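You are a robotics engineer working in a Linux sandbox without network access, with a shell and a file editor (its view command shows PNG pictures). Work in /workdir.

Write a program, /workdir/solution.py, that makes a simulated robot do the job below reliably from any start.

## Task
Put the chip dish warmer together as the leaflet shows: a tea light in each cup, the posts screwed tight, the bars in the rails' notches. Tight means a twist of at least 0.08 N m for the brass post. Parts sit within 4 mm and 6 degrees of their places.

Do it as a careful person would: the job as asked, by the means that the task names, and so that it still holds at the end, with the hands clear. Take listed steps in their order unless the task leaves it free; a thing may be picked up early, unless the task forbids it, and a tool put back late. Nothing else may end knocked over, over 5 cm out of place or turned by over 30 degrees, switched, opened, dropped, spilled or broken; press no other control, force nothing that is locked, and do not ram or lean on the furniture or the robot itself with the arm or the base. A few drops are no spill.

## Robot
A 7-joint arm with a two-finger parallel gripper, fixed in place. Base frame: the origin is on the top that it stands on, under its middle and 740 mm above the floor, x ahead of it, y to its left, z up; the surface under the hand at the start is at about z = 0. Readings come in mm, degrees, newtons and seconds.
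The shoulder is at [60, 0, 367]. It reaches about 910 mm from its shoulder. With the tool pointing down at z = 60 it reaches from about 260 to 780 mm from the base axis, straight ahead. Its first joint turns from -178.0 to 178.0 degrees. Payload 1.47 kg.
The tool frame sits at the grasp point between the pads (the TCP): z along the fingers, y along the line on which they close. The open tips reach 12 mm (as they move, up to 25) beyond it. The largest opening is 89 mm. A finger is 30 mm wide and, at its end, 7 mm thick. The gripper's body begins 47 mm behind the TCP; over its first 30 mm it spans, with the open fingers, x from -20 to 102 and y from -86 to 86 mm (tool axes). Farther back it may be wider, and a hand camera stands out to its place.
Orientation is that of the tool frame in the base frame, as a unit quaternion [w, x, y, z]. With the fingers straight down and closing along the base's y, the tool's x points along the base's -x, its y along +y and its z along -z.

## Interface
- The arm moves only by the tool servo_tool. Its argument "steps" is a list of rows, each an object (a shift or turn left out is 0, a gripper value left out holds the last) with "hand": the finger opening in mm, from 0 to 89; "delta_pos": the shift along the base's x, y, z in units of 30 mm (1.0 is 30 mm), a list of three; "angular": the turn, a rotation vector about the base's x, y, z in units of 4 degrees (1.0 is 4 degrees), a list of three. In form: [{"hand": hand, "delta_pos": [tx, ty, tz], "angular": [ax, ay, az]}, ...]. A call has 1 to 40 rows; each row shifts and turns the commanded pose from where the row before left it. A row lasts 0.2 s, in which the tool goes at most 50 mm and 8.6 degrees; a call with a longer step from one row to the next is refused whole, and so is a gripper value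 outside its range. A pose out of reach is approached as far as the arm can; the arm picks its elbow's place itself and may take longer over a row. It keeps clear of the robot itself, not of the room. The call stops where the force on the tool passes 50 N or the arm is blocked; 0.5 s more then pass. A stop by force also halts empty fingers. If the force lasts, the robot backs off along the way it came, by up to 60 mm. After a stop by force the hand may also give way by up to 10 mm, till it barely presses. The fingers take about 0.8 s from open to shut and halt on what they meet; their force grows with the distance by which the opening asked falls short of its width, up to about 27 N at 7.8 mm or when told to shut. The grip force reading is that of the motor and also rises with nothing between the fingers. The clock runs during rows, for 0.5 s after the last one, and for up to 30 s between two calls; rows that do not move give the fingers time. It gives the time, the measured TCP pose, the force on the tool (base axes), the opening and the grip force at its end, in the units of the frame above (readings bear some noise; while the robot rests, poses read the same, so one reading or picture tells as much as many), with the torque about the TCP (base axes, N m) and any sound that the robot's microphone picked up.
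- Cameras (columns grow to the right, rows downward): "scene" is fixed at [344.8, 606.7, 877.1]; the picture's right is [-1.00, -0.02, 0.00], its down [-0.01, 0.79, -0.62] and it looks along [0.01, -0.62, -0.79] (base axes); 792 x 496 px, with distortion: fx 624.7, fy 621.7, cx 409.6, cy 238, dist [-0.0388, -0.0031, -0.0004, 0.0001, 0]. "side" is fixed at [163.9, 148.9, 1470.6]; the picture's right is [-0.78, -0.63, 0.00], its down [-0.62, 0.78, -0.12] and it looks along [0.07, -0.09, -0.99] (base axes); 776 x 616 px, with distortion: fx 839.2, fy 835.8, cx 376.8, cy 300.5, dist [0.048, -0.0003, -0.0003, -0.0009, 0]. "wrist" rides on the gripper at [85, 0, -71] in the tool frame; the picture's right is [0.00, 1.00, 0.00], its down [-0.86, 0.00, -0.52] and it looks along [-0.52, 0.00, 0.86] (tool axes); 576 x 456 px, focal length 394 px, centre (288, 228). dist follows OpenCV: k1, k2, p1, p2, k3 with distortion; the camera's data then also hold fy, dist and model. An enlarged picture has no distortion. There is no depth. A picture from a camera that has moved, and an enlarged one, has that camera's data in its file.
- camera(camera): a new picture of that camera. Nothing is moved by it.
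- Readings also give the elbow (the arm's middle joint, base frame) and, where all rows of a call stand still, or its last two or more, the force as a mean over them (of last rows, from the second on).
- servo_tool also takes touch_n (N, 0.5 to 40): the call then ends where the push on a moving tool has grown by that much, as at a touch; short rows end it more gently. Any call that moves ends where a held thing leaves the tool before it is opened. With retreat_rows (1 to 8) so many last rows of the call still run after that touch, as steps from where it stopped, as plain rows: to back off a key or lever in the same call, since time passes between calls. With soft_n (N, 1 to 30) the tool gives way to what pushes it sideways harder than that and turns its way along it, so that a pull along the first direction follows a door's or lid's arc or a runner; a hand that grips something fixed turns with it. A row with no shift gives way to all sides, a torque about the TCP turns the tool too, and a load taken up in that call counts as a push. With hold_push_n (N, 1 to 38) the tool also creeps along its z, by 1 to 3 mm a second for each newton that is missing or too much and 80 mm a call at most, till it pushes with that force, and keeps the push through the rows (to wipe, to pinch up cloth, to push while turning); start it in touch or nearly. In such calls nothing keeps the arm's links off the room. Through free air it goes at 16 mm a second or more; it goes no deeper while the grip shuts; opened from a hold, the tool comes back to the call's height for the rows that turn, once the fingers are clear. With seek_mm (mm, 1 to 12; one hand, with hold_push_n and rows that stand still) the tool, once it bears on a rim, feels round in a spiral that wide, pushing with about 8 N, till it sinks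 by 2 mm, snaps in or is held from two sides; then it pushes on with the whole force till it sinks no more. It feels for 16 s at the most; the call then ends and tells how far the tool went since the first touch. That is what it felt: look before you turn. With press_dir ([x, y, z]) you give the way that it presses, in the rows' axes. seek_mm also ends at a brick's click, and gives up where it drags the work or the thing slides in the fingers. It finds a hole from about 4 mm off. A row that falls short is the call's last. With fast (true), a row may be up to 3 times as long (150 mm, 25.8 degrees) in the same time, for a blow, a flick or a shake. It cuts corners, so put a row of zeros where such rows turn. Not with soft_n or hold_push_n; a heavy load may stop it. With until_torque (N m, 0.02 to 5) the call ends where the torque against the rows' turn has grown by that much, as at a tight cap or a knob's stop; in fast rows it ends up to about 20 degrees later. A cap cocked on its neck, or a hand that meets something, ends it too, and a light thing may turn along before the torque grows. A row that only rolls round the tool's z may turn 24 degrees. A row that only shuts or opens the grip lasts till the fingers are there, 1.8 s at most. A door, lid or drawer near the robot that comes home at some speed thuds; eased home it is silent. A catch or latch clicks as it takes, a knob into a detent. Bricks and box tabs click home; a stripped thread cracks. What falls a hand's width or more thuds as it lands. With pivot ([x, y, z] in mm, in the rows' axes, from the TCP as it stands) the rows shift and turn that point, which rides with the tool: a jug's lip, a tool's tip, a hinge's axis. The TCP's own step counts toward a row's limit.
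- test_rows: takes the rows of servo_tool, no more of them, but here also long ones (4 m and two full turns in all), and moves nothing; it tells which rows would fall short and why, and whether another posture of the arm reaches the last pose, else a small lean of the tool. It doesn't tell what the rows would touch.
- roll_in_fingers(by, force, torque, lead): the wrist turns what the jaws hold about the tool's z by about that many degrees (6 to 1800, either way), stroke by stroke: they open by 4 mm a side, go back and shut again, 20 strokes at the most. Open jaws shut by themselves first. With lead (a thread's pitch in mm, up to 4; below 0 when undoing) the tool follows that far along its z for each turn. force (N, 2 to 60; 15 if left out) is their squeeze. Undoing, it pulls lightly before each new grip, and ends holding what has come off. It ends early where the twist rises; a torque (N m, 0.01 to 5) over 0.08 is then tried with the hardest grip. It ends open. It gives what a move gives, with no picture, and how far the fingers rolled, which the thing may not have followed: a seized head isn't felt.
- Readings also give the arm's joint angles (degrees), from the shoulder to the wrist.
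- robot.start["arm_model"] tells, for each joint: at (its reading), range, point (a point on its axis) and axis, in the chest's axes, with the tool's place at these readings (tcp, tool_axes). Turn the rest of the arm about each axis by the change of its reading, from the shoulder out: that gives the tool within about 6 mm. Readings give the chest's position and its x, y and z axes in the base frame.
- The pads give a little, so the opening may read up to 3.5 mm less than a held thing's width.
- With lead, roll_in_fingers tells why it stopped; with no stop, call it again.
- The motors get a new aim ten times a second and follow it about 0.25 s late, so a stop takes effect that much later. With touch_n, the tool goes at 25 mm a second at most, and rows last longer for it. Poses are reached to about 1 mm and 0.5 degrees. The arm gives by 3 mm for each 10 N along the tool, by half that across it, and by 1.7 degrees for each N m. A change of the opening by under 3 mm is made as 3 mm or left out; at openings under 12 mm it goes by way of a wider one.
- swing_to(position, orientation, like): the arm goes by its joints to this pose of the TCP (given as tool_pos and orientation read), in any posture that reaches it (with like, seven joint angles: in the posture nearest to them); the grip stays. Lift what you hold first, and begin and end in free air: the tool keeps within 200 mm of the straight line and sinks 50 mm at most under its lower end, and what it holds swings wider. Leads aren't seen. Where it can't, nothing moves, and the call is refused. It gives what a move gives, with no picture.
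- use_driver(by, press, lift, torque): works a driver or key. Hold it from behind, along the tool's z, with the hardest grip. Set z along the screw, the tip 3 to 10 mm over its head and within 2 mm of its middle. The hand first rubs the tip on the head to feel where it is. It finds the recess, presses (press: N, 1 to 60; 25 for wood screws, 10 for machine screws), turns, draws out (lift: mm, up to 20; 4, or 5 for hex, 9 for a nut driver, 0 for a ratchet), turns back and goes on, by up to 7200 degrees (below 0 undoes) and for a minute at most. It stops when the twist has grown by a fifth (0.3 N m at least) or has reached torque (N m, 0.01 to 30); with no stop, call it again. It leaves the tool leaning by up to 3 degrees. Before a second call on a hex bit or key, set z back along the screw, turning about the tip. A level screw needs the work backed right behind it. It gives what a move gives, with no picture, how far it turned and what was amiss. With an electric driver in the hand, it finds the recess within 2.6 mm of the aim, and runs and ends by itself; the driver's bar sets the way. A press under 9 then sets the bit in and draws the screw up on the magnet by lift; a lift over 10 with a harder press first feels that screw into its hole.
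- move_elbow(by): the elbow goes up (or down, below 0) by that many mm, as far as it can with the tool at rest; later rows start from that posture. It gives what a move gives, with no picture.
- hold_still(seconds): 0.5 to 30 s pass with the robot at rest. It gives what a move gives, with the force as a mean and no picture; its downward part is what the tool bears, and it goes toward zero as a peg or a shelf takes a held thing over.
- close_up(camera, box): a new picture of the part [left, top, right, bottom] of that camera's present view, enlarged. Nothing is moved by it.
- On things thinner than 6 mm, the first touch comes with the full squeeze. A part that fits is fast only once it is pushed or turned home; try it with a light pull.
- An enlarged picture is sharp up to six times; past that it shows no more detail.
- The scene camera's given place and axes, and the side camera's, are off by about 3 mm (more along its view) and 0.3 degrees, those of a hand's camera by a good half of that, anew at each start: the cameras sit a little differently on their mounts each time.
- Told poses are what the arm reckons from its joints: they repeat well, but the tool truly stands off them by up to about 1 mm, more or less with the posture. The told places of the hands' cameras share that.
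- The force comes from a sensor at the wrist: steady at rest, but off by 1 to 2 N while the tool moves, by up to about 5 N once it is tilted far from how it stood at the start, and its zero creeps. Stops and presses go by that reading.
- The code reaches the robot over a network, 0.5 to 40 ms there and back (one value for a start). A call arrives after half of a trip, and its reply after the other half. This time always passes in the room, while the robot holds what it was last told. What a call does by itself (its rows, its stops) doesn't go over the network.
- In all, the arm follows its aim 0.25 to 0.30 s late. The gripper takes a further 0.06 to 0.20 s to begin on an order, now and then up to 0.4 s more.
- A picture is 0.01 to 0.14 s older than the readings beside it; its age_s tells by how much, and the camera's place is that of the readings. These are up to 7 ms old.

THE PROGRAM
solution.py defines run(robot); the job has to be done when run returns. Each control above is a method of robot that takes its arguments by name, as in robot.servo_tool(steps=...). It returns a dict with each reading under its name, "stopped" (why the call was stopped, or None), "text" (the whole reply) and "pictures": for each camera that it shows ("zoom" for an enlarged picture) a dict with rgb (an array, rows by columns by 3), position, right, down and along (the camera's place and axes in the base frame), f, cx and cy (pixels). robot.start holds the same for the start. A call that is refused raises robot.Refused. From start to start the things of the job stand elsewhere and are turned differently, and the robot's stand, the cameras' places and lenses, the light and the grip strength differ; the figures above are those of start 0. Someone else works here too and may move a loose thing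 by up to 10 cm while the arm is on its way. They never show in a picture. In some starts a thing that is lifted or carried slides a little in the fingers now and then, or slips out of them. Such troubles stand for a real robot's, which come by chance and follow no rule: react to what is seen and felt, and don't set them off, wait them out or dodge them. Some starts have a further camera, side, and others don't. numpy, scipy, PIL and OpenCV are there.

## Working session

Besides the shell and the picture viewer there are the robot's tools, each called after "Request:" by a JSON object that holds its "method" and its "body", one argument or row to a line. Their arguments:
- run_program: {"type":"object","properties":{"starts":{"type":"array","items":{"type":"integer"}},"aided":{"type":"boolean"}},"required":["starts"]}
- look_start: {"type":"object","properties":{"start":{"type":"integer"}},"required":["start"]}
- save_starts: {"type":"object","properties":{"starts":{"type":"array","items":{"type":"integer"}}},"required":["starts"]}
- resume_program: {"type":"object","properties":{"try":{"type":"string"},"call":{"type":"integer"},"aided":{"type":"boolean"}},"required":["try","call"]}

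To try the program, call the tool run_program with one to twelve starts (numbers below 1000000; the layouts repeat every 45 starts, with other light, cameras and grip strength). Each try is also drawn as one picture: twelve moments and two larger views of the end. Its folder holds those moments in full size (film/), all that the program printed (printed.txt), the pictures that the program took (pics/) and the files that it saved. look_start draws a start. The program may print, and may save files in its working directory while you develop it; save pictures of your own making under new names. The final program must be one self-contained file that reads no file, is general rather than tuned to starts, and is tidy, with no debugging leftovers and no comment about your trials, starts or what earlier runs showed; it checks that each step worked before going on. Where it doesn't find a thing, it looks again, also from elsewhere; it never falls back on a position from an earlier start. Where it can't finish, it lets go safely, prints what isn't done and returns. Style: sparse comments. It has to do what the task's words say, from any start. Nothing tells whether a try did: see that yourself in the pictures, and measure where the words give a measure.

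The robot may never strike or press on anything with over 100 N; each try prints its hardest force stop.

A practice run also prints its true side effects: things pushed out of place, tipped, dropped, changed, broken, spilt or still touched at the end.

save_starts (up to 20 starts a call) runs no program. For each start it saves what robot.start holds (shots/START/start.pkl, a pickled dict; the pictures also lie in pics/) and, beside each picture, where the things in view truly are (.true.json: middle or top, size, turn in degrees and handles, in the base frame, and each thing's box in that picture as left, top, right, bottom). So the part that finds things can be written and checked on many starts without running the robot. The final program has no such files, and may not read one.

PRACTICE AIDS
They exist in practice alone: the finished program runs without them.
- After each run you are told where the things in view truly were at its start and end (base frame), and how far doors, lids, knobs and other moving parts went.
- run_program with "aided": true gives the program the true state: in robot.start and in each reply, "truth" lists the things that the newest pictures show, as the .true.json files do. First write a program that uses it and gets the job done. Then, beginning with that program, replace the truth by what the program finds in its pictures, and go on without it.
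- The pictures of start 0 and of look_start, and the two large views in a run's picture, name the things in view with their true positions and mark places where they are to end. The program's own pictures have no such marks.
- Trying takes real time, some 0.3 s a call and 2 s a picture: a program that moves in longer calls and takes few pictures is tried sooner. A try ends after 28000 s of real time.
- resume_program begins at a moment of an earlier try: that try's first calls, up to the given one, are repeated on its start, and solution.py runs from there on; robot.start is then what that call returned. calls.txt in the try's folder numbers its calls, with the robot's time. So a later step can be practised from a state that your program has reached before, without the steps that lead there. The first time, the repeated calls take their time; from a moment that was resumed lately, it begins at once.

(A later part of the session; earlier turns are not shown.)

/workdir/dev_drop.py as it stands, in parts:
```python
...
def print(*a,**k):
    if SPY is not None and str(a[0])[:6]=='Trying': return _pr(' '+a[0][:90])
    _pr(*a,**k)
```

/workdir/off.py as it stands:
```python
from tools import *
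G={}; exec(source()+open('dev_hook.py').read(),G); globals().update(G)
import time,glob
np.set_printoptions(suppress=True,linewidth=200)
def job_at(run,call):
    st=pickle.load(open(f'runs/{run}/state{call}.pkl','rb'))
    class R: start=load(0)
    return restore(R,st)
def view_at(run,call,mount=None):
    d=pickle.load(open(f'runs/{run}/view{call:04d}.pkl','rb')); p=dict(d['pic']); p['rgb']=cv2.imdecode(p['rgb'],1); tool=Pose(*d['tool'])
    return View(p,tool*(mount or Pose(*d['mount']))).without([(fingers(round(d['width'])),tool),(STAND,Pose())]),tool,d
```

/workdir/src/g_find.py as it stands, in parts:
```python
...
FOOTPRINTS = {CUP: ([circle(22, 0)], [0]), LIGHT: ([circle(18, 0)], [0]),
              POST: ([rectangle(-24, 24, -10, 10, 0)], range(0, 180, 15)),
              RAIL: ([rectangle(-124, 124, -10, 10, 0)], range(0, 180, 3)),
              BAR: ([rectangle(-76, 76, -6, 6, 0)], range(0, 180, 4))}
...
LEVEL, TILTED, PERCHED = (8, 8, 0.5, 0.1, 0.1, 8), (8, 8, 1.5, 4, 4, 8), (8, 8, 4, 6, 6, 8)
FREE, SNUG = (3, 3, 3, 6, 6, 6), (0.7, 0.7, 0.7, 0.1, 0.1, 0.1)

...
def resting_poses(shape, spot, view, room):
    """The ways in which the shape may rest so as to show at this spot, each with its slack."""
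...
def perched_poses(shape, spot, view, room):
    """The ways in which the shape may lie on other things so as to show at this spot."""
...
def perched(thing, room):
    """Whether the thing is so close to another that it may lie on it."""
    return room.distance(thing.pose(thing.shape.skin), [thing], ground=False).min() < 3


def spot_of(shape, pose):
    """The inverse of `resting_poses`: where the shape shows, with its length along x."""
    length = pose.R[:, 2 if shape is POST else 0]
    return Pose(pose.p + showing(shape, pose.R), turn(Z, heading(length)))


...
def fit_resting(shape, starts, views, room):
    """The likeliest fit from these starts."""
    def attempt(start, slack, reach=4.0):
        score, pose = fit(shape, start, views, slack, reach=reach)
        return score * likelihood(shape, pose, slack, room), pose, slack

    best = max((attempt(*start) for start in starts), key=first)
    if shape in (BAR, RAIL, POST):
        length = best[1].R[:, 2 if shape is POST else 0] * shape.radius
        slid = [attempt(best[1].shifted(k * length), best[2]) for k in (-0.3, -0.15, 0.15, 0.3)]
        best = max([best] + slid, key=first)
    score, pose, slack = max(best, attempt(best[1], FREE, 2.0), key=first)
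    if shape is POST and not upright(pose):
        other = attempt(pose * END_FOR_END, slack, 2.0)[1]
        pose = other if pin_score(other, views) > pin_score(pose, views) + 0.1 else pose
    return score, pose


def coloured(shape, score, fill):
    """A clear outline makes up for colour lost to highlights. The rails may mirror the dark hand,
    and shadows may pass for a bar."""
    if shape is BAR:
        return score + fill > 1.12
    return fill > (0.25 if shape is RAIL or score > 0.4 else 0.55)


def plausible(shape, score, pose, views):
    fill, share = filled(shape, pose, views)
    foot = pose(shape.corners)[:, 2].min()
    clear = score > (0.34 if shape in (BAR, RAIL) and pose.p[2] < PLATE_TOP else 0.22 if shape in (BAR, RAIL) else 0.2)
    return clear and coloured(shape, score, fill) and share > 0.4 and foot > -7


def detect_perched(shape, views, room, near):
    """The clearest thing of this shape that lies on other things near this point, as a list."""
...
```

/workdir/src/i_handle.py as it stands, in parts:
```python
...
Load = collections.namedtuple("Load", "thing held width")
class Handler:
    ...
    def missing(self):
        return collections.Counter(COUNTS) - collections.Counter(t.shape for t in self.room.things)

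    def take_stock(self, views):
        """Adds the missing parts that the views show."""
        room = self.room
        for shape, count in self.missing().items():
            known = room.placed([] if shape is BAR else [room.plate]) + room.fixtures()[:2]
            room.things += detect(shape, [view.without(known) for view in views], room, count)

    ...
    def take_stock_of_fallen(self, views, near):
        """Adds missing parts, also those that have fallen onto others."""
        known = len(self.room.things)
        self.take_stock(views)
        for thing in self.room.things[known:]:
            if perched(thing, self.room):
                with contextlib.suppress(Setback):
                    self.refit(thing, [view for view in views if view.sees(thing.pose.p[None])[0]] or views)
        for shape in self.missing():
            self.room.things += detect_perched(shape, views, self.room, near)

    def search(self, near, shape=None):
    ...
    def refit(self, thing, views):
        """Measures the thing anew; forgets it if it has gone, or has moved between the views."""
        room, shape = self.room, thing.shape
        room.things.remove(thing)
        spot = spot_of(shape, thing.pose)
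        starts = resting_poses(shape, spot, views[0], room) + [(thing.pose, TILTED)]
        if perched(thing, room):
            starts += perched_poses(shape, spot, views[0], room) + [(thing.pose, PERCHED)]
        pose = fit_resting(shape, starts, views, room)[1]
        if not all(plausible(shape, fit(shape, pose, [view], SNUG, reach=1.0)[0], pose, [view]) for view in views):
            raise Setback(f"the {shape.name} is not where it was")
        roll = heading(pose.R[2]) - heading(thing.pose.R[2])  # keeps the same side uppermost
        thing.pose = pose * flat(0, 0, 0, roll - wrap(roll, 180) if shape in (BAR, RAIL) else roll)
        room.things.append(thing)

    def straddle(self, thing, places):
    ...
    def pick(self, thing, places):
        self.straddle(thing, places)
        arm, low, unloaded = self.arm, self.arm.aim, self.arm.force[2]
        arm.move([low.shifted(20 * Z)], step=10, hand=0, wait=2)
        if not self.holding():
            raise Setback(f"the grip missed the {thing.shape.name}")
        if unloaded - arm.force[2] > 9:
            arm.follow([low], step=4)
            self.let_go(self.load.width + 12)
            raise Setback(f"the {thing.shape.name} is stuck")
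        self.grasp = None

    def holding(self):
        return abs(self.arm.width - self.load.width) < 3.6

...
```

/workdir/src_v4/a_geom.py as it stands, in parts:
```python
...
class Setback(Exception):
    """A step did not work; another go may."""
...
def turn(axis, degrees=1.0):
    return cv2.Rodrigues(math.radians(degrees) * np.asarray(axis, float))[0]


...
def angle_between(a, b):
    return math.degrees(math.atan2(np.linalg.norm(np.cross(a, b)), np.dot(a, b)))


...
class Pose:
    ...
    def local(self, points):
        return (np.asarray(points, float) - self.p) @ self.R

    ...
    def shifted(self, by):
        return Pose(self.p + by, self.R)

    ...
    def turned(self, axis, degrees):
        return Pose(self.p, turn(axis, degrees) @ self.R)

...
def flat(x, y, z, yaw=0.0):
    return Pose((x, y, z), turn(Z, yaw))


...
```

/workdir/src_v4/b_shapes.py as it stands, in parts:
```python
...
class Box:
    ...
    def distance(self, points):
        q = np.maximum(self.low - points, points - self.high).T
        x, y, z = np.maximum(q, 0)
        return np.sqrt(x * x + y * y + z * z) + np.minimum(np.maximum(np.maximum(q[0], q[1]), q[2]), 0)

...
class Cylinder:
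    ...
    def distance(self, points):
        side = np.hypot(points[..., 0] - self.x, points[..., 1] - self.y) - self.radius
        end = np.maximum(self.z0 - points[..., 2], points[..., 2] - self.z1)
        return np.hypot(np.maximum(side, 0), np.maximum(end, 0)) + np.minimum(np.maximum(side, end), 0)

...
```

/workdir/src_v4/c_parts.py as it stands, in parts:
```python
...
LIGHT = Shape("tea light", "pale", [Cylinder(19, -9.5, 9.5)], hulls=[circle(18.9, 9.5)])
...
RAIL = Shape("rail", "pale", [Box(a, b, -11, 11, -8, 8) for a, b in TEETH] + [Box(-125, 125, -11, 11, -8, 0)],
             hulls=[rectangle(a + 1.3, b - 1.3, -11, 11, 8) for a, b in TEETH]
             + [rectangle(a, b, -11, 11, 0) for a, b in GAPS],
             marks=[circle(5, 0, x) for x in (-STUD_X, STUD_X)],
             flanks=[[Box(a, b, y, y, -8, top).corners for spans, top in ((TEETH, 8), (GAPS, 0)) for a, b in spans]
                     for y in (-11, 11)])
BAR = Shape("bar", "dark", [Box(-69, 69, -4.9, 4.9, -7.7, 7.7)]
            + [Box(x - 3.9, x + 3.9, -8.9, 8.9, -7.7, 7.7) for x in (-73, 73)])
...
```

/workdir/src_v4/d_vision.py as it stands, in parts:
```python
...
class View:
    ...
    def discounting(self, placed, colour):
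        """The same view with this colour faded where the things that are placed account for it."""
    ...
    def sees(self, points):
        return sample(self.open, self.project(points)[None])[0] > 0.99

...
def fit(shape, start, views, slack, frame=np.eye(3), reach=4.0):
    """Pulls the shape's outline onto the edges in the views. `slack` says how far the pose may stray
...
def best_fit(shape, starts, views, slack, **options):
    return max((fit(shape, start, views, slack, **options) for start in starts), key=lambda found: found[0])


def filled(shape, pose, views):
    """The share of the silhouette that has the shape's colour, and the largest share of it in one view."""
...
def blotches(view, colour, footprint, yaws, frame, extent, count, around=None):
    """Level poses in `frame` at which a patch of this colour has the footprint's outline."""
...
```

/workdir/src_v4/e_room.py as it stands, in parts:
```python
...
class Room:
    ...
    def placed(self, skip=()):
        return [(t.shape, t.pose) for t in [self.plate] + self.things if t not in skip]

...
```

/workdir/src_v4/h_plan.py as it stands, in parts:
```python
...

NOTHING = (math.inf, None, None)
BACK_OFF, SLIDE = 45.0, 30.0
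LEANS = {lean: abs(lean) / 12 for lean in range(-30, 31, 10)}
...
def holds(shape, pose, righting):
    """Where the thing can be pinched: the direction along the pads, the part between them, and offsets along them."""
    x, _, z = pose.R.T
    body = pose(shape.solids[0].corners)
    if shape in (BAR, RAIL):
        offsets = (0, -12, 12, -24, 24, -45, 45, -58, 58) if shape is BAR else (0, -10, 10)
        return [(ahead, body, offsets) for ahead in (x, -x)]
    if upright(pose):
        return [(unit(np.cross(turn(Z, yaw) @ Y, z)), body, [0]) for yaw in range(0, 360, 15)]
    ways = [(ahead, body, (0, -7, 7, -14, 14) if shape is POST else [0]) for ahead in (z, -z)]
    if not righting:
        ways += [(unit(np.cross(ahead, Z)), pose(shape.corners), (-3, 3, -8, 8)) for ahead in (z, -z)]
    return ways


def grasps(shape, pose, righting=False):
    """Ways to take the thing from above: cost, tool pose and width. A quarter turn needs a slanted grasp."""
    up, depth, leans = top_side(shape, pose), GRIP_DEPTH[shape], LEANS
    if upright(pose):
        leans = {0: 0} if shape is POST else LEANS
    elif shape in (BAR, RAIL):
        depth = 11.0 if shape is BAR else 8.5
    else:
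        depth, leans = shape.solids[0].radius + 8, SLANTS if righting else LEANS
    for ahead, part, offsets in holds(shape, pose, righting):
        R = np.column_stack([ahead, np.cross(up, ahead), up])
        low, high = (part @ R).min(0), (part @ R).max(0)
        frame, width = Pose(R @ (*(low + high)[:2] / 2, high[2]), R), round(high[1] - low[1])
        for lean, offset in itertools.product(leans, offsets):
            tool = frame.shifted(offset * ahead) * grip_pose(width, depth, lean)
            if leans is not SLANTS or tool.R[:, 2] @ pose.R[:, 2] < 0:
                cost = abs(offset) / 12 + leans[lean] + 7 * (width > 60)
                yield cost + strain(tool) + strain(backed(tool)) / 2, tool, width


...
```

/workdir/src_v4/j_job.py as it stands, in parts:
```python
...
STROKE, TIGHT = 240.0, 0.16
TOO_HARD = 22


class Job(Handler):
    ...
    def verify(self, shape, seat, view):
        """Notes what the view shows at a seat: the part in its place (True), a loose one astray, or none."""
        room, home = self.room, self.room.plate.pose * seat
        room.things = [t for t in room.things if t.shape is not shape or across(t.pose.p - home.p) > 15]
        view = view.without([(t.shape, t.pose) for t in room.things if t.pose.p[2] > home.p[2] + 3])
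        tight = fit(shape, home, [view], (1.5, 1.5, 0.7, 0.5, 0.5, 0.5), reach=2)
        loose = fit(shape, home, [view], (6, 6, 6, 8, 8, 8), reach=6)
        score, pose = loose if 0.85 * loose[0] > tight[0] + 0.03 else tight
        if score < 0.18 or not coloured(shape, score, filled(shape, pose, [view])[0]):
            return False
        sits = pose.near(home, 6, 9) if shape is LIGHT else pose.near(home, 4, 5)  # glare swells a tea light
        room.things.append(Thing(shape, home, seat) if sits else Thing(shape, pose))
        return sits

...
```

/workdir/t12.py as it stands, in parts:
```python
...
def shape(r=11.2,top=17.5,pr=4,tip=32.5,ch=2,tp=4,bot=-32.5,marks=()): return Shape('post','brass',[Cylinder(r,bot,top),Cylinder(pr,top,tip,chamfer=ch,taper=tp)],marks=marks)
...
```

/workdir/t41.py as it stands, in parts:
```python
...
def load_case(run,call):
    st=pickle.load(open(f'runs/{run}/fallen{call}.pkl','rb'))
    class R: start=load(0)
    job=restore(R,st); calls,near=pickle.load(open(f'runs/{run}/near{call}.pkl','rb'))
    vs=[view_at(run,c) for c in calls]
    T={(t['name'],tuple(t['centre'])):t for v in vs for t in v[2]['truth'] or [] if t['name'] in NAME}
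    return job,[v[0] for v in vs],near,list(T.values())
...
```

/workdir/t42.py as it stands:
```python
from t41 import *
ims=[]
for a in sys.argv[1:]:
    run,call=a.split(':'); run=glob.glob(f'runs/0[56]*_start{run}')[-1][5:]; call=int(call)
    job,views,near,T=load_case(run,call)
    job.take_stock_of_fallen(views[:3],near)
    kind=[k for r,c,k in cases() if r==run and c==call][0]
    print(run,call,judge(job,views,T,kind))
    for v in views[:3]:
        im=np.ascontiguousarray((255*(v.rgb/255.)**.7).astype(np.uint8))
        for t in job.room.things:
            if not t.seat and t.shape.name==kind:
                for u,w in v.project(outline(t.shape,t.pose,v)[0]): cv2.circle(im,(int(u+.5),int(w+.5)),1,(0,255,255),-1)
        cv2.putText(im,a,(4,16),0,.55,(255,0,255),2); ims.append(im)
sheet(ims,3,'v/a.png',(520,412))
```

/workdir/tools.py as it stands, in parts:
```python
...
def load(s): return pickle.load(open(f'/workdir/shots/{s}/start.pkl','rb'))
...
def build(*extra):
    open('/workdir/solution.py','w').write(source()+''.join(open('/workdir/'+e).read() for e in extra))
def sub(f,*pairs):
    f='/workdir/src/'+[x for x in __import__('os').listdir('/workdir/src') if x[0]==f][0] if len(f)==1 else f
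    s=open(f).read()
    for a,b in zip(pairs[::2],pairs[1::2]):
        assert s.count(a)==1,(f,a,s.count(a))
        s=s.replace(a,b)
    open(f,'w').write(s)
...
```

View /workdir/v/a.png

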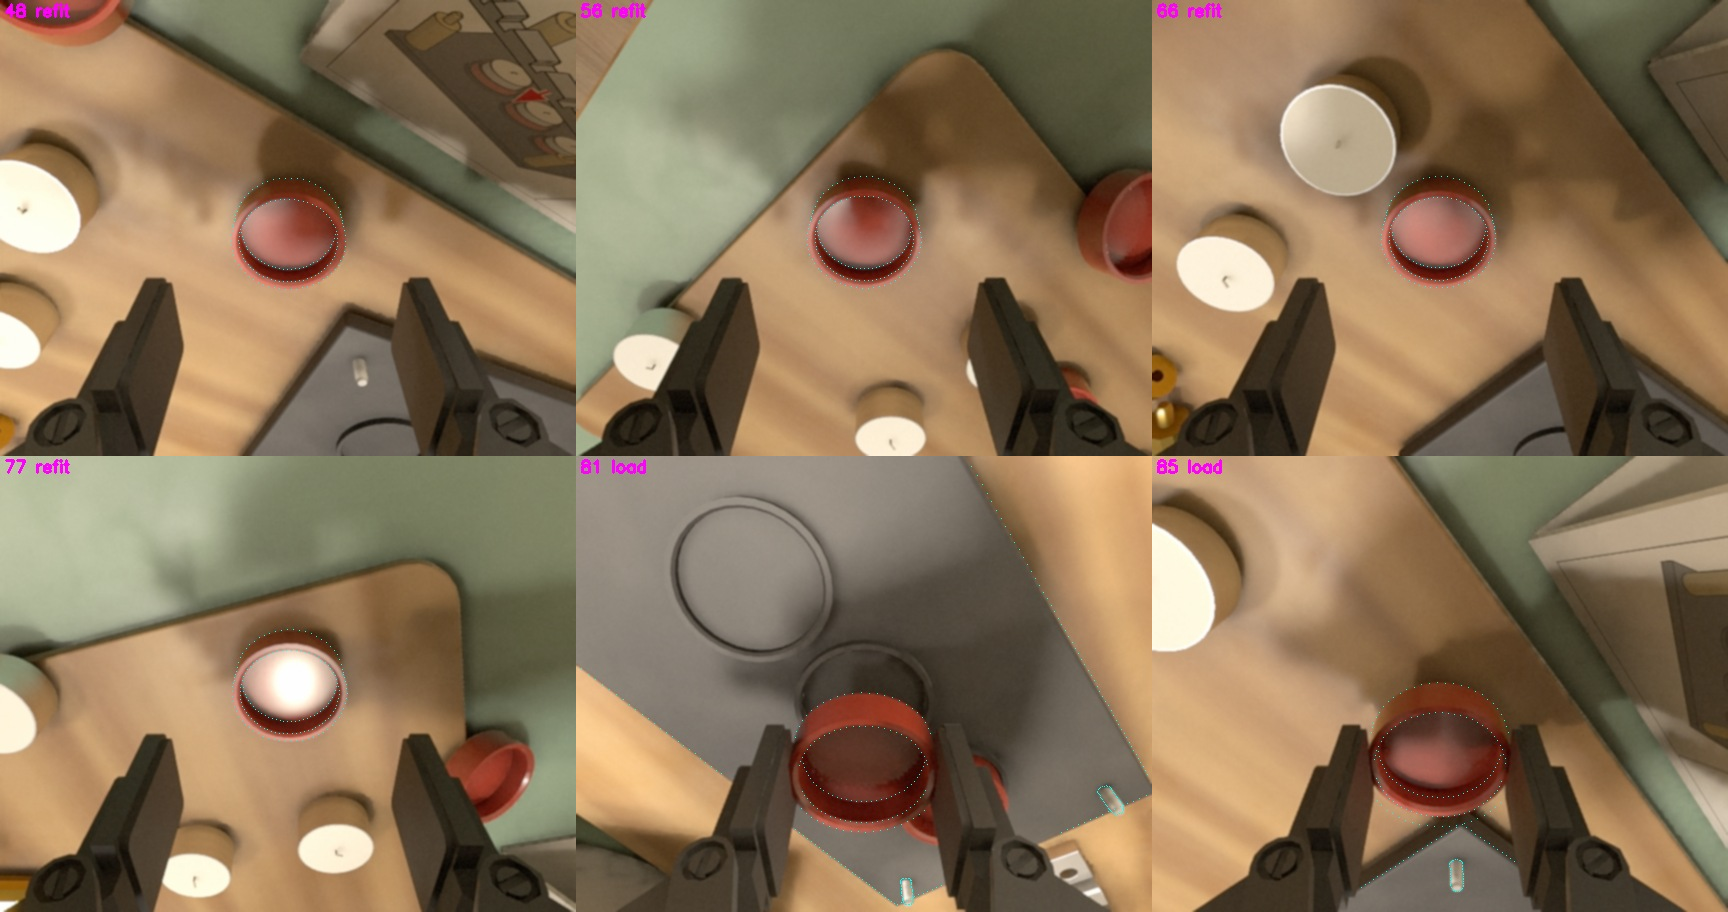

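```bash
cd /workdir && sed -i "s/run=glob.glob(f'runs\/0\[56\]\*_start{run}')\[-1\]\[5:\]/run=sorted(glob.glob(f'runs\/0[56]*_start{run}\/fallen{call}.pkl'))[-1].split('\/')[1]/" t42.py && python3 t42.py 126:366 139:382 129:490 137:563 && cp v/a.png v/b.png
```

```text
058_start126 366 ['[-125.  -23.   11.] tilt 90/90 e 50.9']
058_start139 382 ['[-137.   16.   19.] tilt 12/11 e 50.9']
058_start129 490 ['[-73.  21.  70.] tilt 47/7 e 4.7', '[-135.   27.   -5.] tilt 0/0 e 0.9']
058_start137 563 ['[-98. -29.  73.] tilt 38/0 e 37.6 SEAT']
```

View /workdir/v/b.png

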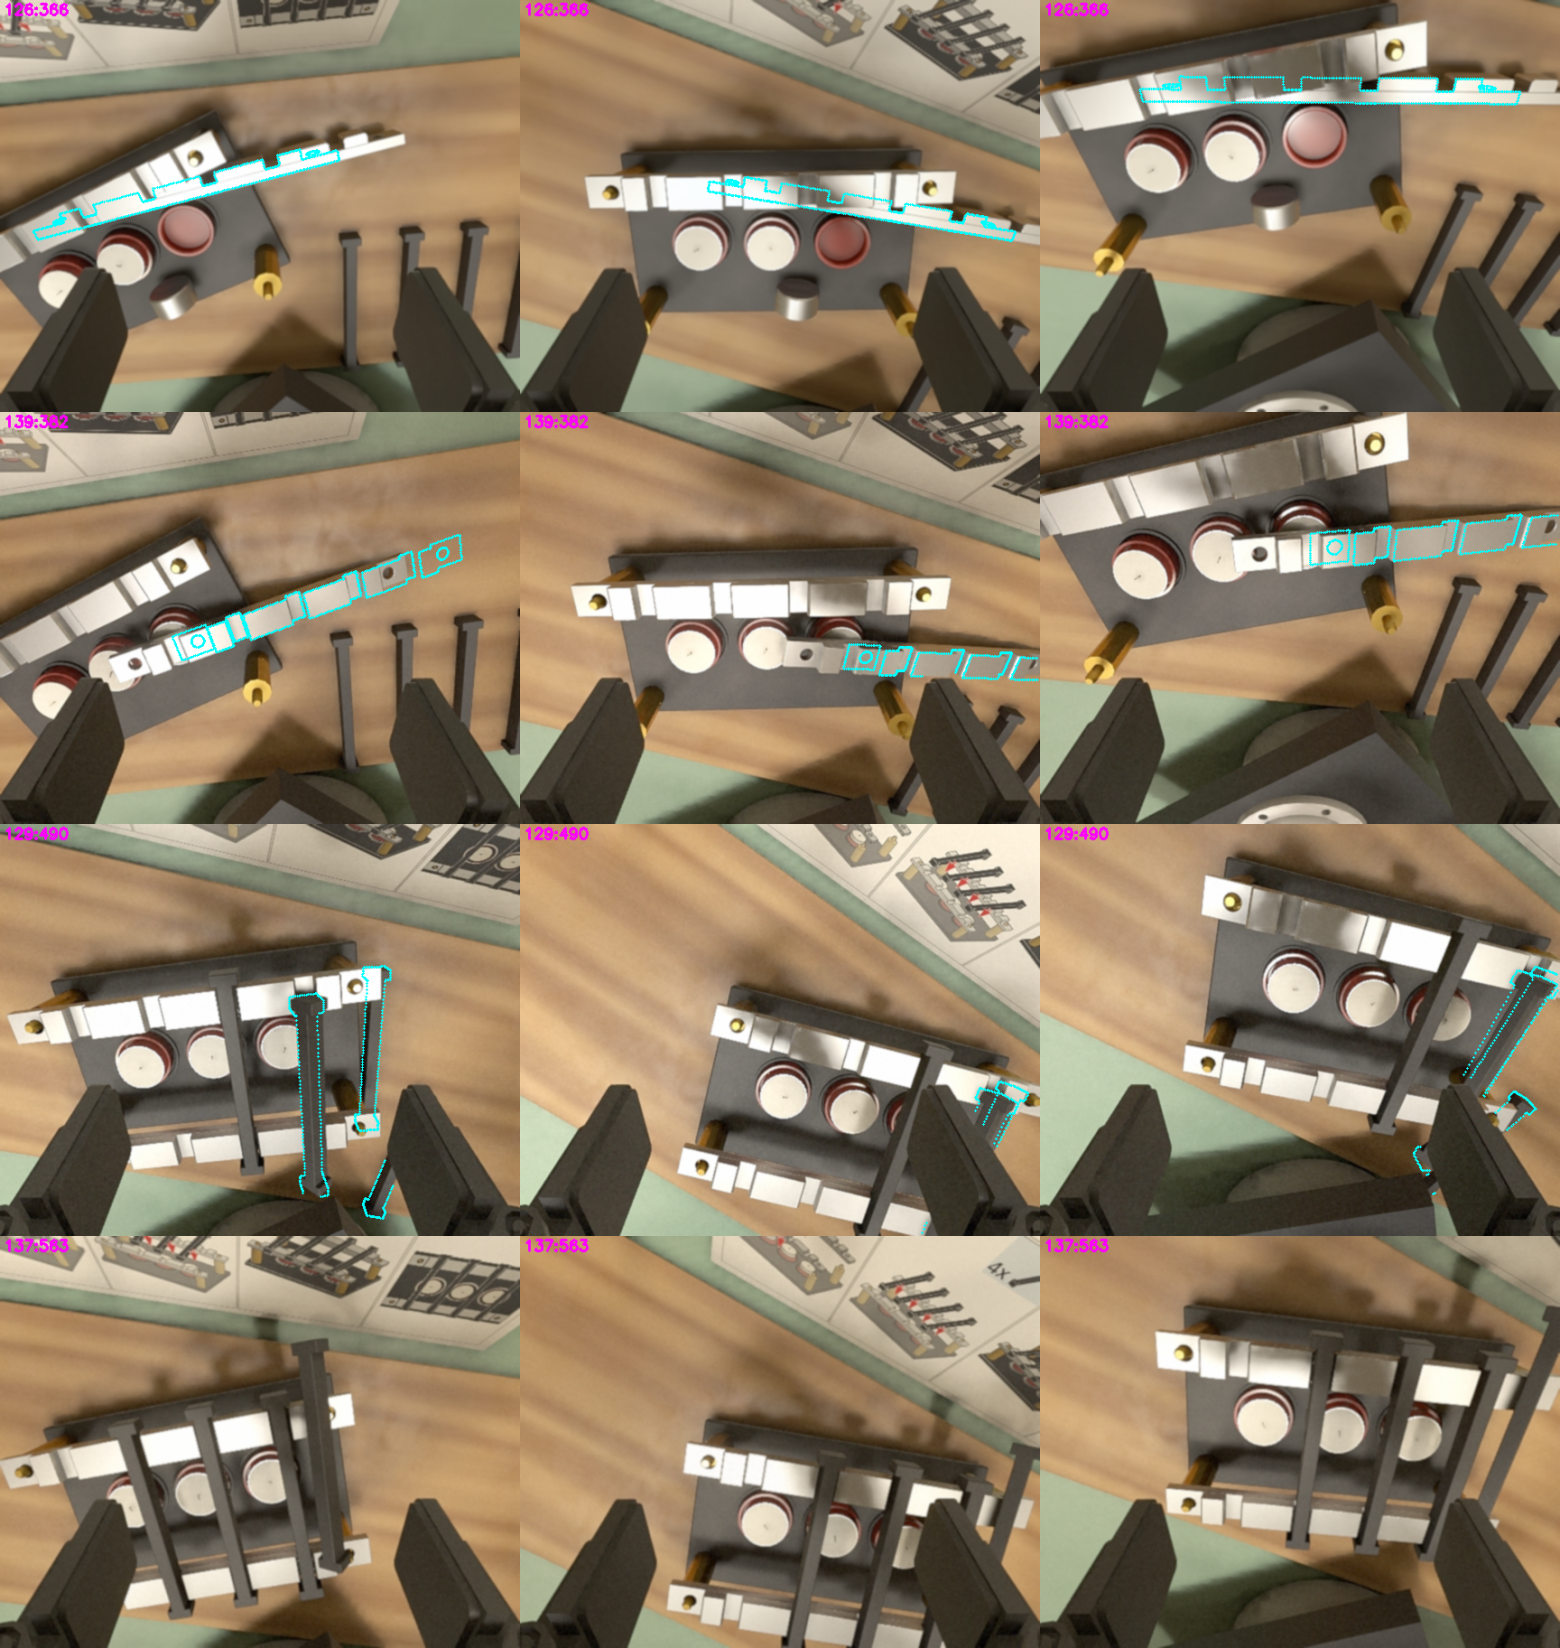

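```bash
cd /workdir && python3 - <<'EOF'
from tools import *
sub('g','for k in (-0.3, -0.15, 0.15, 0.3)]','for k in (-0.4, -0.3, -0.15, 0.15, 0.3, 0.4)]')
EOF
cat > t43.py <<'EOF'
from t41 import *
for a in sys.argv[1:]:
    run,call=a.split(':'); run=sorted(glob.glob(f'runs/0[56]*_start{run}/fallen{call}.pkl'))[-1].split('/')[1]; call=int(call)
    job,views,near,T=load_case(run,call); room=job.room; shape=BAR
    ts=[t for t in T if t['name']=='grid bar']
    print(a,[(room.plate.pose.local(t['centre']).round(),t['tilt']) for t in ts])
    for vs in (views[:3],views):
      fits=[]
      for view in vs:
        rest = view.discounting(room.placed(), shape.colour)
        for z in (45, 70, 98):
            for spot in blotches(rest, shape.colour, *FOOTPRINTS[shape], flat(*near[:2], z), (-190, 190) * 2, 2):
                starts = perched_poses(shape, spot, view, room)
                if starts:
                    s,p=fit_resting(shape, starts, vs, room); fits.append((s,p))
      for s,p in sorted(fits,key=first,reverse=True)[:5]:
        print(f'  {s:.2f}',np.round(filled(shape,p,vs),2),room.plate.pose.local(p.p).round(),f'tilt {angle_between(p.R[:,2],Z):.0f}','err',round(min(np.linalg.norm(p.p-t['centre']) for t in ts),1), round(room.distance(p.p[None])[0]))
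      print()
EOF
python3 t43.py 129:490 137:563 130:472
```

```text
129:490 [(array([-159.,  144.,   -5.]), 0), (array([-73.,  21.,  70.]), 47), (array([-135.,   27.,   -5.]), 0), (array([-25.,  -1.,  67.]), 0)]
  0.27 [0.68 0.79] [-71. 102.  52.] tilt 94 err 82.9 35
  0.22 [0.95 0.99] [-71.  20.  74.] tilt 7 err 4.7 26
  0.21 [0.81 0.63] [-72. 106.  56.] tilt 48 err 86.2 36
  0.16 [0.75 1.  ] [11. 69. 11.] tilt 56 err 96.8 11
  0.16 [0.55 1.  ] [11. 77.  9.] tilt 54 err 103.4 10

  0.22 [0.95 1.  ] [-71.  20.  74.] tilt 1 err 5.0 26
  0.22 [0.73 0.75] [-70. 104.  55.] tilt 95 err 84.7 37
  0.21 [0.95 1.  ] [-71.  20.  74.] tilt 2 err 4.7 26
  0.21 [0.96 1.  ] [-72.  20.  73.] tilt 1 err 3.9 26
  0.18 [0.56 1.  ] [ 9. 77.  9.] tilt 55 err 103.0 9

137:563 [(array([-74.,  -0.,  66.]), 0), (array([26., -1., 66.]), 0), (array([-98., -29.,  73.]), 38), (array([-25.,  -2.,  66.]), 0)]
  0.25 [0.71 1.  ] [-99. -29.  77.] tilt 3 err 3.5 19
  0.25 [0.74 1.  ] [-99. -29.  76.] tilt 49 err 3.0 19
  0.23 [0.79 1.  ] [-98. -29.  69.] tilt 52 err 4.7 17
  0.12 [0.68 1.  ] [ 23. -60.  81.] tilt 6 err 61.4 8
  0.11 [0.68 1.  ] [-95. -39.  70.] tilt 34 err 11.4 7

  0.24 [0.7 1. ] [-99. -29.  77.] tilt 48 err 3.7 19
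  0.24 [0.79 1.  ] [-98. -29.  70.] tilt 52 err 3.8 17
  0.23 [0.79 1.  ] [-98. -29.  69.] tilt 54 err 4.8 17
  0.21 [0.68 1.  ] [-101.  -29.   75.] tilt 1 err 3.2 18
  0.17 [0.77 1.  ] [-97. -29.  71.] tilt 6 err 2.7 17

130:472 [(array([-154.,  138.,   -6.]), 0), (array([-208.,  154.,   -6.]), 0), (array([-15.,  -1.,  44.]), 28), (array([-127.,    6.,   -6.]), 0)]
  0.19 [0.77 1.  ] [-126.    5.    4.] tilt 93 err 9.8 4
  0.17 [0.89 1.  ] [-31.  -1.  74.] tilt 1 err 34.1 40
  0.17 [0.9 1. ] [-31.  -1.  74.] tilt 1 err 33.9 40
  0.16 [0.89 1.  ] [-31.  -1.  76.] tilt 0 err 35.8 40
  0.16 [0.83 1.  ] [-21. -10.  72.] tilt 5 err 29.9 35

  0.19 [0.76 1.  ] [-124.    6.    3.] tilt 49 err 9.8 3
  0.14 [0.84 1.  ] [-22. -10.  73.] tilt 4 err 31.1 36
  0.14 [0.8 1. ] [-34.  -9.  77.] tilt 3 err 38.6 37
  0.14 [0.69 1.  ] [  -9. -103.    3.] tilt 88 err 110.0 17
  0.13 [0.95 1.  ] [ -5. -63.  81.] tilt 94 err 72.9 15
```

```bash
cd /workdir && grep -n "tea light\|Trying" runs/058_start126/log.txt | cut -c1-175 | sed -n 1,24p; echo; grep -n "tea light\|Trying" runs/058_start130/log.txt | cut -c1-175 | sed -n 1,20p
```

```text
27: Trying again: drop.
48:  #93 refit tea light e[ 1.3 -0.1  0.9] tilt 1/0 s0.72 f1.00 
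49:  #95 picked tea light at [595.  62.  21.] lean -1 twist -7 w 37.5 Fz -0.6
50:  #96 DROP tea light [-60.  -0.  80.]
51: Trying again: drop.
53:  #106 seated tea light False 0.12 f0.03 [ 0.2 -0.9 -0.4] [ 0.3  0.  -0. ] e[-38.9  -4.9  -3.8] tilt 0/28
56:  #106 MISS tea light [-39. -33.  17.] tilt 28 e 8.3 cpu 0
57:  #106 GHOST tea light [-38. -36.   9.]
59:  #108 refit tea light e[ 2.6  1.3 -7.8] tilt 0/28 s0.27 f0.99 
60:  #110 picked tea light at [ 316. -159.   33.] lean -20 twist 2 w 40.3 Fz -0.5
61:  #112 load tea light shift [ 2.2 -0.1  0.6] [-0.1 -0.8  0.1] e[ 3.3 -2.  -8.7] tilt 1/26 w 40.3 s0.21 f0.86
64:  #119 seated tea light True 0.35 f0.99 [ 0.9 -0.  -0.3] [0.8 0.6 0. ] e[ 2.8 -1.  -6.8] tilt 0/27
66:  #121 refit tea light e[0.6 0.  1. ] tilt 1/0 s0.77 f1.00 
67:  #123 picked tea light at [382.  48.  21.] lean -1 twist 7 w 38.1 Fz -0.7
68:  #125 load tea light shift [0.  0.1 0.2] [-0.   0.2  0. ] e[ 1.1 -0.3  0.9] tilt 0/1 w 38.1 s0.54 f0.73
71:  #132 seated tea light True 0.69 f0.96 [1.  0.9 1.3] [ 0.2 -0.4  0. ] e[ 1.8 -1.6 -0.7] tilt 0/0
73:  #134 refit tea light e[0.2 0.1 0.5] tilt 23/24 s0.63 f0.96 
74:  #136 picked tea light at [667.  84.  16.] lean -1 twist 10 w 38.1 Fz -0.4
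75:  #138 load tea light shift [0.5 0.  0.1] [-0. -0.  0.] e[0.3 0.7 1.7] tilt 0/1 w 38.1 s0.56 f0.62
78:  #145 seated tea light True 0.84 f0.99 [0.9 0.1 2.3] [-0.2  1.5 -0.1] e[ 0.2 -0.5 -0.8] tilt 0/0
123: Trying again: drop.
127:  #261 FOUND tea light [-60.   3.  20.] tilt 24 e 7.4 cpu 1
169: Trying again: drop.
174:  #366 MISS tea light [-21.  50.  19.] tilt 90 e 54.6 cpu 4

26: Trying again: drop.
40:  #75 refit tea light e[0.8 0.5 1.3] tilt 1/0 s0.77 f1.00 
41:  #77 picked tea light at [524. 142.  21.] lean -1 twist -2 w 37.7 Fz 0.1
42:  #78 DROP tea light [ 13. -64.  66.]
43: Trying again: drop.
45:  #88 seated tea light False 0.12 f0.00 [ 0.3 -0.5 -0.3] [ 0. -0. -0.] e[-138.3  -71.8   11.3] tilt 0/26
48:  #88 FOUND tea light [ 65. -93.   2.] tilt 26 e 6.6 cpu 0
51:  #92 refit tea light e[-0.3  0.3 -0.5] tilt 0/0 s0.64 f0.90 
52:  #94 picked tea light at [410.  28.  20.] lean -0 twist -4 w 37.7 Fz -0.2
53:  #96 load tea light shift [ 0.2  0.1 -0.1] [ 0.  -0.2  0. ] e[-0.6 -0.4  0.5] tilt 0/0 w 37.7 s0.53 f0.95
56:  #103 seated tea light True 0.62 f0.99 [-0.5 -0.1  1.3] [ 0.7 -0.5  0.1] e[-0.1 -0.2 -0.6] tilt 0/0
58:  #105 refit tea light e[-0.4 -0.3 -0.4] tilt 0/0 s0.68 f0.94 
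59:  #107 picked tea light at [360.  67.  20.] lean 0 twist 3 w 37.9 Fz -0.1
60:  #109 load tea light shift [ 0.6 -0.1  0.1] [-0. -0.  0.] e[ 0.2  0.4 -0.2] tilt 0/0 w 37.9 s0.45 f0.39
63:  #116 seated tea light True 0.65 f0.95 [ 0.3 -0.3  0.5] [ 0.6  0.1 -0. ] e[-0.6  0.3 -0.6] tilt 0/0
65:  #118 refit tea light e[ 2.5 -1.4 -6.5] tilt 0/26 s0.35 f0.99 
66:  #121 picked tea light at [411. -96.  19.] lean -10 twist 0 w 38.4 Fz -0.2
67:  #123 load tea light shift [0.3 0.  0. ] [ 0. -0. -0.] e[ 3.7 -0.1 -7.1] tilt 0/26 w 38.4 s0.23 f0.85
70:  #130 seated tea light True 0.40 f0.98 [ 0.6  0.2 -0.6] [ 1.   0.3 -0. ] e[ 2.5 -1.6 -7.5] tilt 0/28
98: Trying again: drop.
```

```bash
cd /workdir && python3 - <<'EOF'
from tools import *
sub('i','''        known = len(self.room.things)
        self.take_stock(views)
        for thing in self.room.things[known:]:
            if perched(thing, self.room):
                with contextlib.suppress(Setback):
                    self.refit(thing, [view for view in views if view.sees(thing.pose.p[None])[0]] or views)
        for shape in self.missing():
            self.room.things += detect_perched(shape, views, self.room, near)
''','''        room, known = self.room, len(self.room.things)
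        self.take_stock(views)
        for thing in room.things[known:]:
            if perched(thing, room):
                thing.pose = remeasured(thing, views, room)
        for shape in self.missing():
            room.things += detect_perched(shape, views, room, near)
''',
'''        room, shape = self.room, thing.shape
        room.things.remove(thing)
        spot = spot_of(shape, thing.pose)
        starts = resting_poses(shape, spot, views[0], room) + [(thing.pose, TILTED)]
        if perched(thing, room):
            starts += perched_poses(shape, spot, views[0], room) + [(thing.pose, PERCHED)]
        pose = fit_resting(shape, starts, views, room)[1]
        if not all(plausible(shape, fit(shape, pose, [view], SNUG, reach=1.0)[0], pose, [view]) for view in views):
            raise Setback(f"the {shape.name} is not where it was")
''','''        shape, pose = thing.shape, remeasured(thing, views, self.room)
        if not all(plausible(shape, fit(shape, pose, [view], SNUG, reach=1.0)[0], pose, [view]) for view in views):
            self.room.things.remove(thing)
            raise Setback(f"the {shape.name} is not where it was")
''',
'''else roll)
        room.things.append(thing)
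''','''else roll)
''',
'''        if not self.holding():
            raise Setback(f"the grip missed the {thing.shape.name}")
''','''        if not self.holding():
            if thing.shape is BAR and 6 < arm.width < 19:  # it has rolled in the grip
                rolled = Pose(R=turn(X, math.copysign(90, -thing.pose.R[2, 1])))
                self.load = Load(thing, self.load.held * rolled, round(arm.width))
            raise Setback(f"the grip missed the {thing.shape.name}")
''')
sub('g','''def coloured(shape, score, fill):''','''def remeasured(thing, views, room):
    """The likeliest pose near the one that the thing is thought to have."""
    shape, spot, rest = thing.shape, spot_of(thing.shape, thing.pose), copy.copy(room)
    rest.things = [t for t in room.things if t is not thing]
    starts = resting_poses(shape, spot, views[0], rest) + [(thing.pose, TILTED)]
    if perched(thing, room):
        starts += perched_poses(shape, spot, views[0], rest) + [(thing.pose, PERCHED)]
    return fit_resting(shape, starts, views, rest)[1]


def coloured(shape, score, fill):''')
sub('h','''offsets = (0, -12, 12, -24, 24, -45, 45, -58, 58) if shape is BAR else (0, -10, 10)''',
'''offsets = (0, -12, 12, -24, 24, -45, 45, -58, 58) if shape is BAR else (0, -10, 10, -35, 35, -50, 50)''',
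'''cost = abs(offset) / 12 + leans[lean] + 7 * (width > 60)''','''cost = abs(offset) / 12 + leans[lean] + 7 * (width > 60) + TOO_HARD * (shape is RAIL and abs(offset) > 10)''',
'''NOTHING = (math.inf, None, None)
''','''NOTHING, TOO_HARD = (math.inf, None, None), 22
''')
sub('j','''TOO_HARD = 22
''','')
EOF
python3 t41.py rail bar
cat > t44.py <<'EOF'
from t41 import *
for d in sorted(glob.glob('runs/05[678]_*')):
    run=d[5:]; out=[]
    for l in open(d+'/log.txt'):
        m=re.match(r'\s*#(\d+) seated tea light True',l)
        if not m or not os.path.exists(f'{d}/state{m[1]}.pkl'): continue
        c=int(m[1]); job=job_at(run,c); view=view_at(run,c)[0]; room=job.room
        home=room.things[-1].pose
        if room.things[-1].shape is not LIGHT: continue
        tight=fit(LIGHT,home,[view],(1.5,1.5,.7,.5,.5,.5),reach=2)
        loose=fit(LIGHT,home,[view],(6,6,6,8,8,8),reach=6)
        st=[home.shifted(6*Z).turned(turn(Z,w)@X,25) for w in range(0,360,60)]
        tl=best_fit(LIGHT,st,[view],(6,6,6,8,8,8),reach=6)
        out.append(f'{tight[0]:.2f}/{loose[0]:.2f}/{tl[0]:.2f}@{angle_between(tl[1].R[:,2],Z):.0f}'+('!' if .85*tl[0]>tight[0]+.03 and not tl[1].near(home,6,9) else ''))
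    print(run[-3:],*out)
EOF
python3 t44.py
```

```text
126 366 rail ['[-125.  -23.   11.] tilt 90/90 e 1.2'] 5s
129 395 rail ['[-106.   32.   13.] tilt 46/90 e 7.9'] 5s
129 461 bar ['[-135.   27.   -6.] tilt 0/0 e 0.8'] 2s
129 490 bar ['[-73.  21.  70.] tilt 47/7 e 4.7', '[-135.   27.   -5.] tilt 0/0 e 0.9'] 8s
130 354 rail ['[-156.  -23.    5.] tilt 5/5 e 1.6'] 6s
130 472 bar ['[-15.  -1.  44.] tilt 28/0 e 123.1', '[-127.    6.   -6.] tilt 0/0 e 1.6'] 2s
130 510 bar ['[-170.   37.   -6.] tilt 0/0 e 1.3', '[-35.   2.  47.] tilt 91/0 e 106.9', '[-15.  -6.  42.] tilt 27/0 e 123.0', '[-127.    7.   -6.] tilt 0/0 e 1.6'] 10s
134 374 rail ['[ -54. -104.   -6.] tilt 180/0 e 0.7'] 5s
136 373 rail ['[-117.  -22.    9.] tilt 180/0 e 131.0 SEAT'] 4s
137 321 rail ['[  7. -97.  -6.] tilt 0/0 e 0.8'] 4s
137 497 bar ['[-138.   31.   -6.] tilt 0/0 e 0.6'] 2s
137 563 bar ['[-98. -29.  73.] tilt 38/0 e 37.6 SEAT'] 8s
139 382 rail ['[-137.   16.   19.] tilt 12/11 e 50.8'] 19s
158 339 rail ['[-137.  -13.    4.] tilt 174/92 e 12.3'] 6s
172 429 rail ['[-86. -32.  10.] tilt 14/90 e 23.8'] 6s
126 0.57/0.63/0.38@23 0.59/0.64/0.40@23 0.61/0.84/0.84@25!
129 0.61/0.64/0.39@23 0.66/0.67/0.42@23 0.73/0.76/0.41@23
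130 0.52/0.56/0.38@23 0.66/0.70/0.40@23 0.75/0.79/0.49@9
131 0.60/0.68/0.39@23 0.52/0.67/0.43@23 0.74/0.77/0.37@22
132 0.57/0.62/0.37@23 0.68/0.71/0.38@21 0.69/0.76/0.40@23
134 0.61/0.66/0.39@24 0.59/0.70/0.43@23 0.75/0.78/0.57@7
137 0.57/0.63/0.38@23 0.57/0.62/0.37@24 0.72/0.75/0.42@11
138 0.60/0.62/0.39@23 0.72/0.73/0.39@23 0.71/0.74/0.60@10
139 0.62/0.64/0.39@23 0.61/0.63/0.38@23 0.72/0.74/0.45@10
145 0.52/0.55/0.37@23 0.58/0.61/0.39@22 0.67/0.71/0.40@23
146 0.55/0.60/0.39@23 0.61/0.64/0.37@23 0.68/0.70/0.36@23
147 0.58/0.64/0.37@23 0.65/0.67/0.38@23 0.58/0.81/0.80@26!
136 0.50/0.56/0.37@23 0.47/0.61/0.43@22 0.46/0.58/0.44@24
140 0.57/0.62/0.38@23 0.69/0.71/0.42@23 0.68/0.72/0.37@24
143 0.52/0.55/0.35@23 0.55/0.60/0.43@22 0.59/0.64/0.41@23
151 0.55/0.63/0.40@22 0.58/0.63/0.38@23 0.67/0.84/0.76@5
155 0.59/0.62/0.38@23 0.63/0.67/0.39@22 0.69/0.77/0.39@22
156 0.60/0.67/0.38@23 0.56/0.71/0.61@5 0.75/0.79/0.49@9
158 0.52/0.55/0.35@23 0.50/0.55/0.36@23 0.62/0.81/0.81@27!
159 0.63/0.69/0.40@23 0.73/0.75/0.40@23 0.77/0.79/0.64@6
160 0.74/0.76/0.55@8 0.68/0.76/0.54@9 0.59/0.69/0.70@27
167 0.63/0.69/0.39@22 0.70/0.72/0.46@9 0.75/0.81/0.75@3
172 0.54/0.58/0.39@22 0.56/0.63/0.43@23 0.73/0.77/0.40@23
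173 0.56/0.63/0.38@23 0.57/0.63/0.37@22 0.52/0.63/0.40@23
126 0.30/0.38/0.73@27! 0.64/0.70/0.48@9 0.64/0.85/0.83@25!
129 0.53/0.59/0.41@23 0.52/0.59/0.44@22 0.67/0.72/0.44@14
130 0.57/0.62/0.40@23 0.63/0.66/0.39@23 0.37/0.41/0.78@28!
134 0.78/0.80/0.49@9 0.77/0.83/0.76@4 0.77/0.77/0.25@22
136 0.48/0.55/0.37@23 0.50/0.57/0.36@23 0.49/0.65/0.50@25
137 0.56/0.62/0.37@23 0.49/0.62/0.41@23 0.48/0.64/0.45@23
139 0.59/0.63/0.38@23 0.72/0.74/0.43@23 0.77/0.78/0.43@11
146 0.56/0.60/0.35@23 0.59/0.64/0.37@23 0.72/0.76/0.42@25
158 0.53/0.55/0.35@23 0.52/0.55/0.35@23 0.69/0.85/0.86@28!
172 0.54/0.59/0.41@23 0.62/0.65/0.39@23 0.67/0.72/0.39@23
```

```bash
cd /workdir && python3 - <<'EOF'
from tools import *
sub('j','''        loose = fit(shape, home, [view], (6, 6, 6, 8, 8, 8), reach=6)
''','''        loose = fit(shape, home, [view], ASTRAY, reach=6)
        if shape is LIGHT:  # it may be caught aslant on the cup's rim
            starts = [home.shifted(6 * Z).turned(turn(Z, way) @ X, 25) for way in range(0, 360, 60)]
            aslant = best_fit(shape, starts, [view], ASTRAY, reach=6)
            loose = aslant if aslant[0] > loose[0] + 0.15 else loose
''')
sub('g','FREE, SNUG = (3, 3, 3, 6, 6, 6), (0.7, 0.7, 0.7, 0.1, 0.1, 0.1)','FREE, ASTRAY, SNUG = (3, 3, 3, 6, 6, 6), (6, 6, 6, 8, 8, 8), (0.7, 0.7, 0.7, 0.1, 0.1, 0.1)')
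build()
EOF
python3 lint.py; cat t23.py | head -40; cat t36.py | head -40
```

```text
long 1043                 cost = abs(offset) / 12 + leans[lean] + 7 * 
# regression: survey detection on recorded views
from off import *
from builtins import print
import sys
runs=sorted(r[5:] for r in glob.glob('runs/0*') if glob.glob(r+'/view0011.pkl') and int(r[5:8])>=int(sys.argv[2]))
for run in runs[int(sys.argv[1])::2]:
    sts=sorted(int(f.split('state')[1][:-4]) for f in glob.glob(f'runs/{run}/state*.pkl'))
    if not sts: continue
    job=job_at(run,sts[0]); room=job.room; room.things=[]
    cs=sorted(int(f[-8:-4]) for f in glob.glob(f'runs/{run}/view*.pkl'))[:5]
    vs=[view_at(run,c,job.arm.mount) for c in cs]
    T=[t for v in vs for t in v[2]['truth']]
    Handler.__dict__['take_stock'].__closure__[0].cell_contents(job,[v[0] for v in vs])
    E=[(min(np.linalg.norm(th.pose.p-t['centre']) for t in T if NAME.get(t['name']) is th.shape).round(1),th.shape.name) for th in room.things]
    print(run,len(room.things),sorted(E)[-2:],flush=True)
# regression: close refits of bars and rails on recorded views
from off import *
from builtins import print
import re,sys
worst=[]
for f in sorted(glob.glob('runs/04[2-9]_*/log.txt')+glob.glob('runs/05*/log.txt'))[int(sys.argv[1])::2]:
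    run=f.split('/')[1]
    for l in open(f):
        m=re.search(r'#(\d+) refit (bar|rail) e\[(.*?)\] tilt (\d+)/(\d+) s(\S+)',l)
        if not m: continue
        c=int(m[1]); view,tool,d=view_at(run,c); shape=BYNAME[m[2]]
        st=max(int(s.split('state')[1][:-4]) for s in glob.glob(f'runs/{run}/state*.pkl') if int(s.split('state')[1][:-4])<c)
        job=job_at(run,st); th=min(job.room.loose(shape),key=lambda t:across(t.pose.p-tool.p),default=None)
        t=min((t for t in d['truth'] if NAME.get(t['name']) is shape),key=lambda t:across(t['centre']-tool.p))
        if not th or across(th.pose.p-t['centre'])>8: continue
        try:
            Handler.__dict__['refit'].__closure__[0].cell_contents(job,th,[view]); e=np.abs(th.pose.p-t['centre']).max(); tilt=angle_between(th.pose.R[:,2],Z)
            sc=fit(shape,th.pose,[view],SNUG,reach=1)[0]; worst.append((round(sc,2),shape.name))
            if e>2 or abs(wrap(tilt-t['tilt'],180))>6: print(run,c,shape.name,round(e,1),round(tilt),t['tilt'],m[3],m[6])
        except Setback as s: print(run,c,s,m[6])
print(len(worst),sorted(worst)[:8])
```

```bash
cd /workdir && python3 - <<'EOF'
from tools import *
sub('h','''cost = abs(offset) / 12 + leans[lean] + 7 * (width > 60) + TOO_HARD * (shape is RAIL and abs(offset) > 10)
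''','''cost = abs(offset) / 12 + leans[lean] + 7 * (width > 60)
                cost += TOO_HARD * (shape is RAIL and abs(offset) > 10)  # a last resort, to move it into the open
''')
build()
EOF
python3 lint.py
sed -i "s/if not sts: continue/if not sts or run[:3] in ('056','057'): continue/" t23.py
sed -i "s/+glob.glob('runs\/05\*\/log.txt'))/+glob.glob('runs\/05[0-5]*\/log.txt'))/" t36.py
(export OMP_NUM_THREADS=1 OPENBLAS_NUM_THREADS=1; (python3 t23.py 0 46; python3 t36.py 0) > r0.txt 2>&1 & (python3 t23.py 1 46; python3 t36.py 1) > r1.txt 2>&1; wait); cat r0.txt r1.txt | sed 's/np.float64//g' | cut -c1-170
```

```text
046_start23 16 [((1.1), 'rail'), ((1.4), 'post')]
046_start48 16 [((1.7), 'tea light'), ((1.7), 'tea light')]
046_start74 15 [((1.5), 'bar'), ((3.0), 'post')]
046_start79 16 [((2.0), 'cup'), ((2.3), 'cup')]
046_start98 16 [((1.3), 'post'), ((4.7), 'post')]
049_start15 15 [((1.6), 'bar'), ((2.0), 'post')]
049_start22 16 [((1.7), 'tea light'), ((10.7), 'post')]
049_start31 15 [((2.1), 'post'), ((2.6), 'cup')]
049_start6 16 [((1.3), 'tea light'), ((1.6), 'cup')]
049_start7 16 [((1.7), 'tea light'), ((3.8), 'cup')]
049_start98 16 [((1.2), 'bar'), ((1.2), 'post')]
058_start126 16 [((2.0), 'tea light'), ((2.1), 'post')]
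058_start134 16 [((2.2), 'bar'), ((2.4), 'cup')]
058_start139 16 [((2.5), 'tea light'), ((15.7), 'post')]
Traceback (most recent call last):
  File "/workdir/t36.py", line 12, in <module>
    st=max(int(s.split('state')[1][:-4]) for s in glob.glob(f'runs/{run}/state*.pkl') if int(s.split('state')[1][:-4])<c)
ValueError: max() iterable argument is empty
046_start47 16 [((0.8), 'tea light'), ((1.0), 'bar')]
046_start63 16 [((4.6), 'tea light'), ((7.3), 'rail')]
046_start77 16 [((1.9), 'cup'), ((2.7), 'cup')]
046_start83 16 [((1.4), 'tea light'), ((1.5), 'tea light')]
047_start0 16 [((1.8), 'tea light'), ((1.9), 'cup')]
049_start17 16 [((1.0), 'tea light'), ((1.2), 'cup')]
049_start26 16 [((1.7), 'tea light'), ((2.0), 'post')]
049_start35 16 [((2.3), 'cup'), ((2.5), 'tea light')]
049_start63 16 [((1.8), 'bar'), ((4.0), 'tea light')]
049_start9 16 [((1.3), 'bar'), ((1.3), 'tea light')]
058_start130 16 [((1.7), 'post'), ((1.9), 'post')]
058_start137 16 [((2.0), 'cup'), ((2.0), 'post')]
058_start158 16 [((2.4), 'cup'), ((2.7), 'cup')]
Traceback (most recent call last):
  File "/workdir/t36.py", line 12, in <module>
    st=max(int(s.split('state')[1][:-4]) for s in glob.glob(f'runs/{run}/state*.pkl') if int(s.split('state')[1][:-4])<c)
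ValueError: max() iterable argument is empty
```

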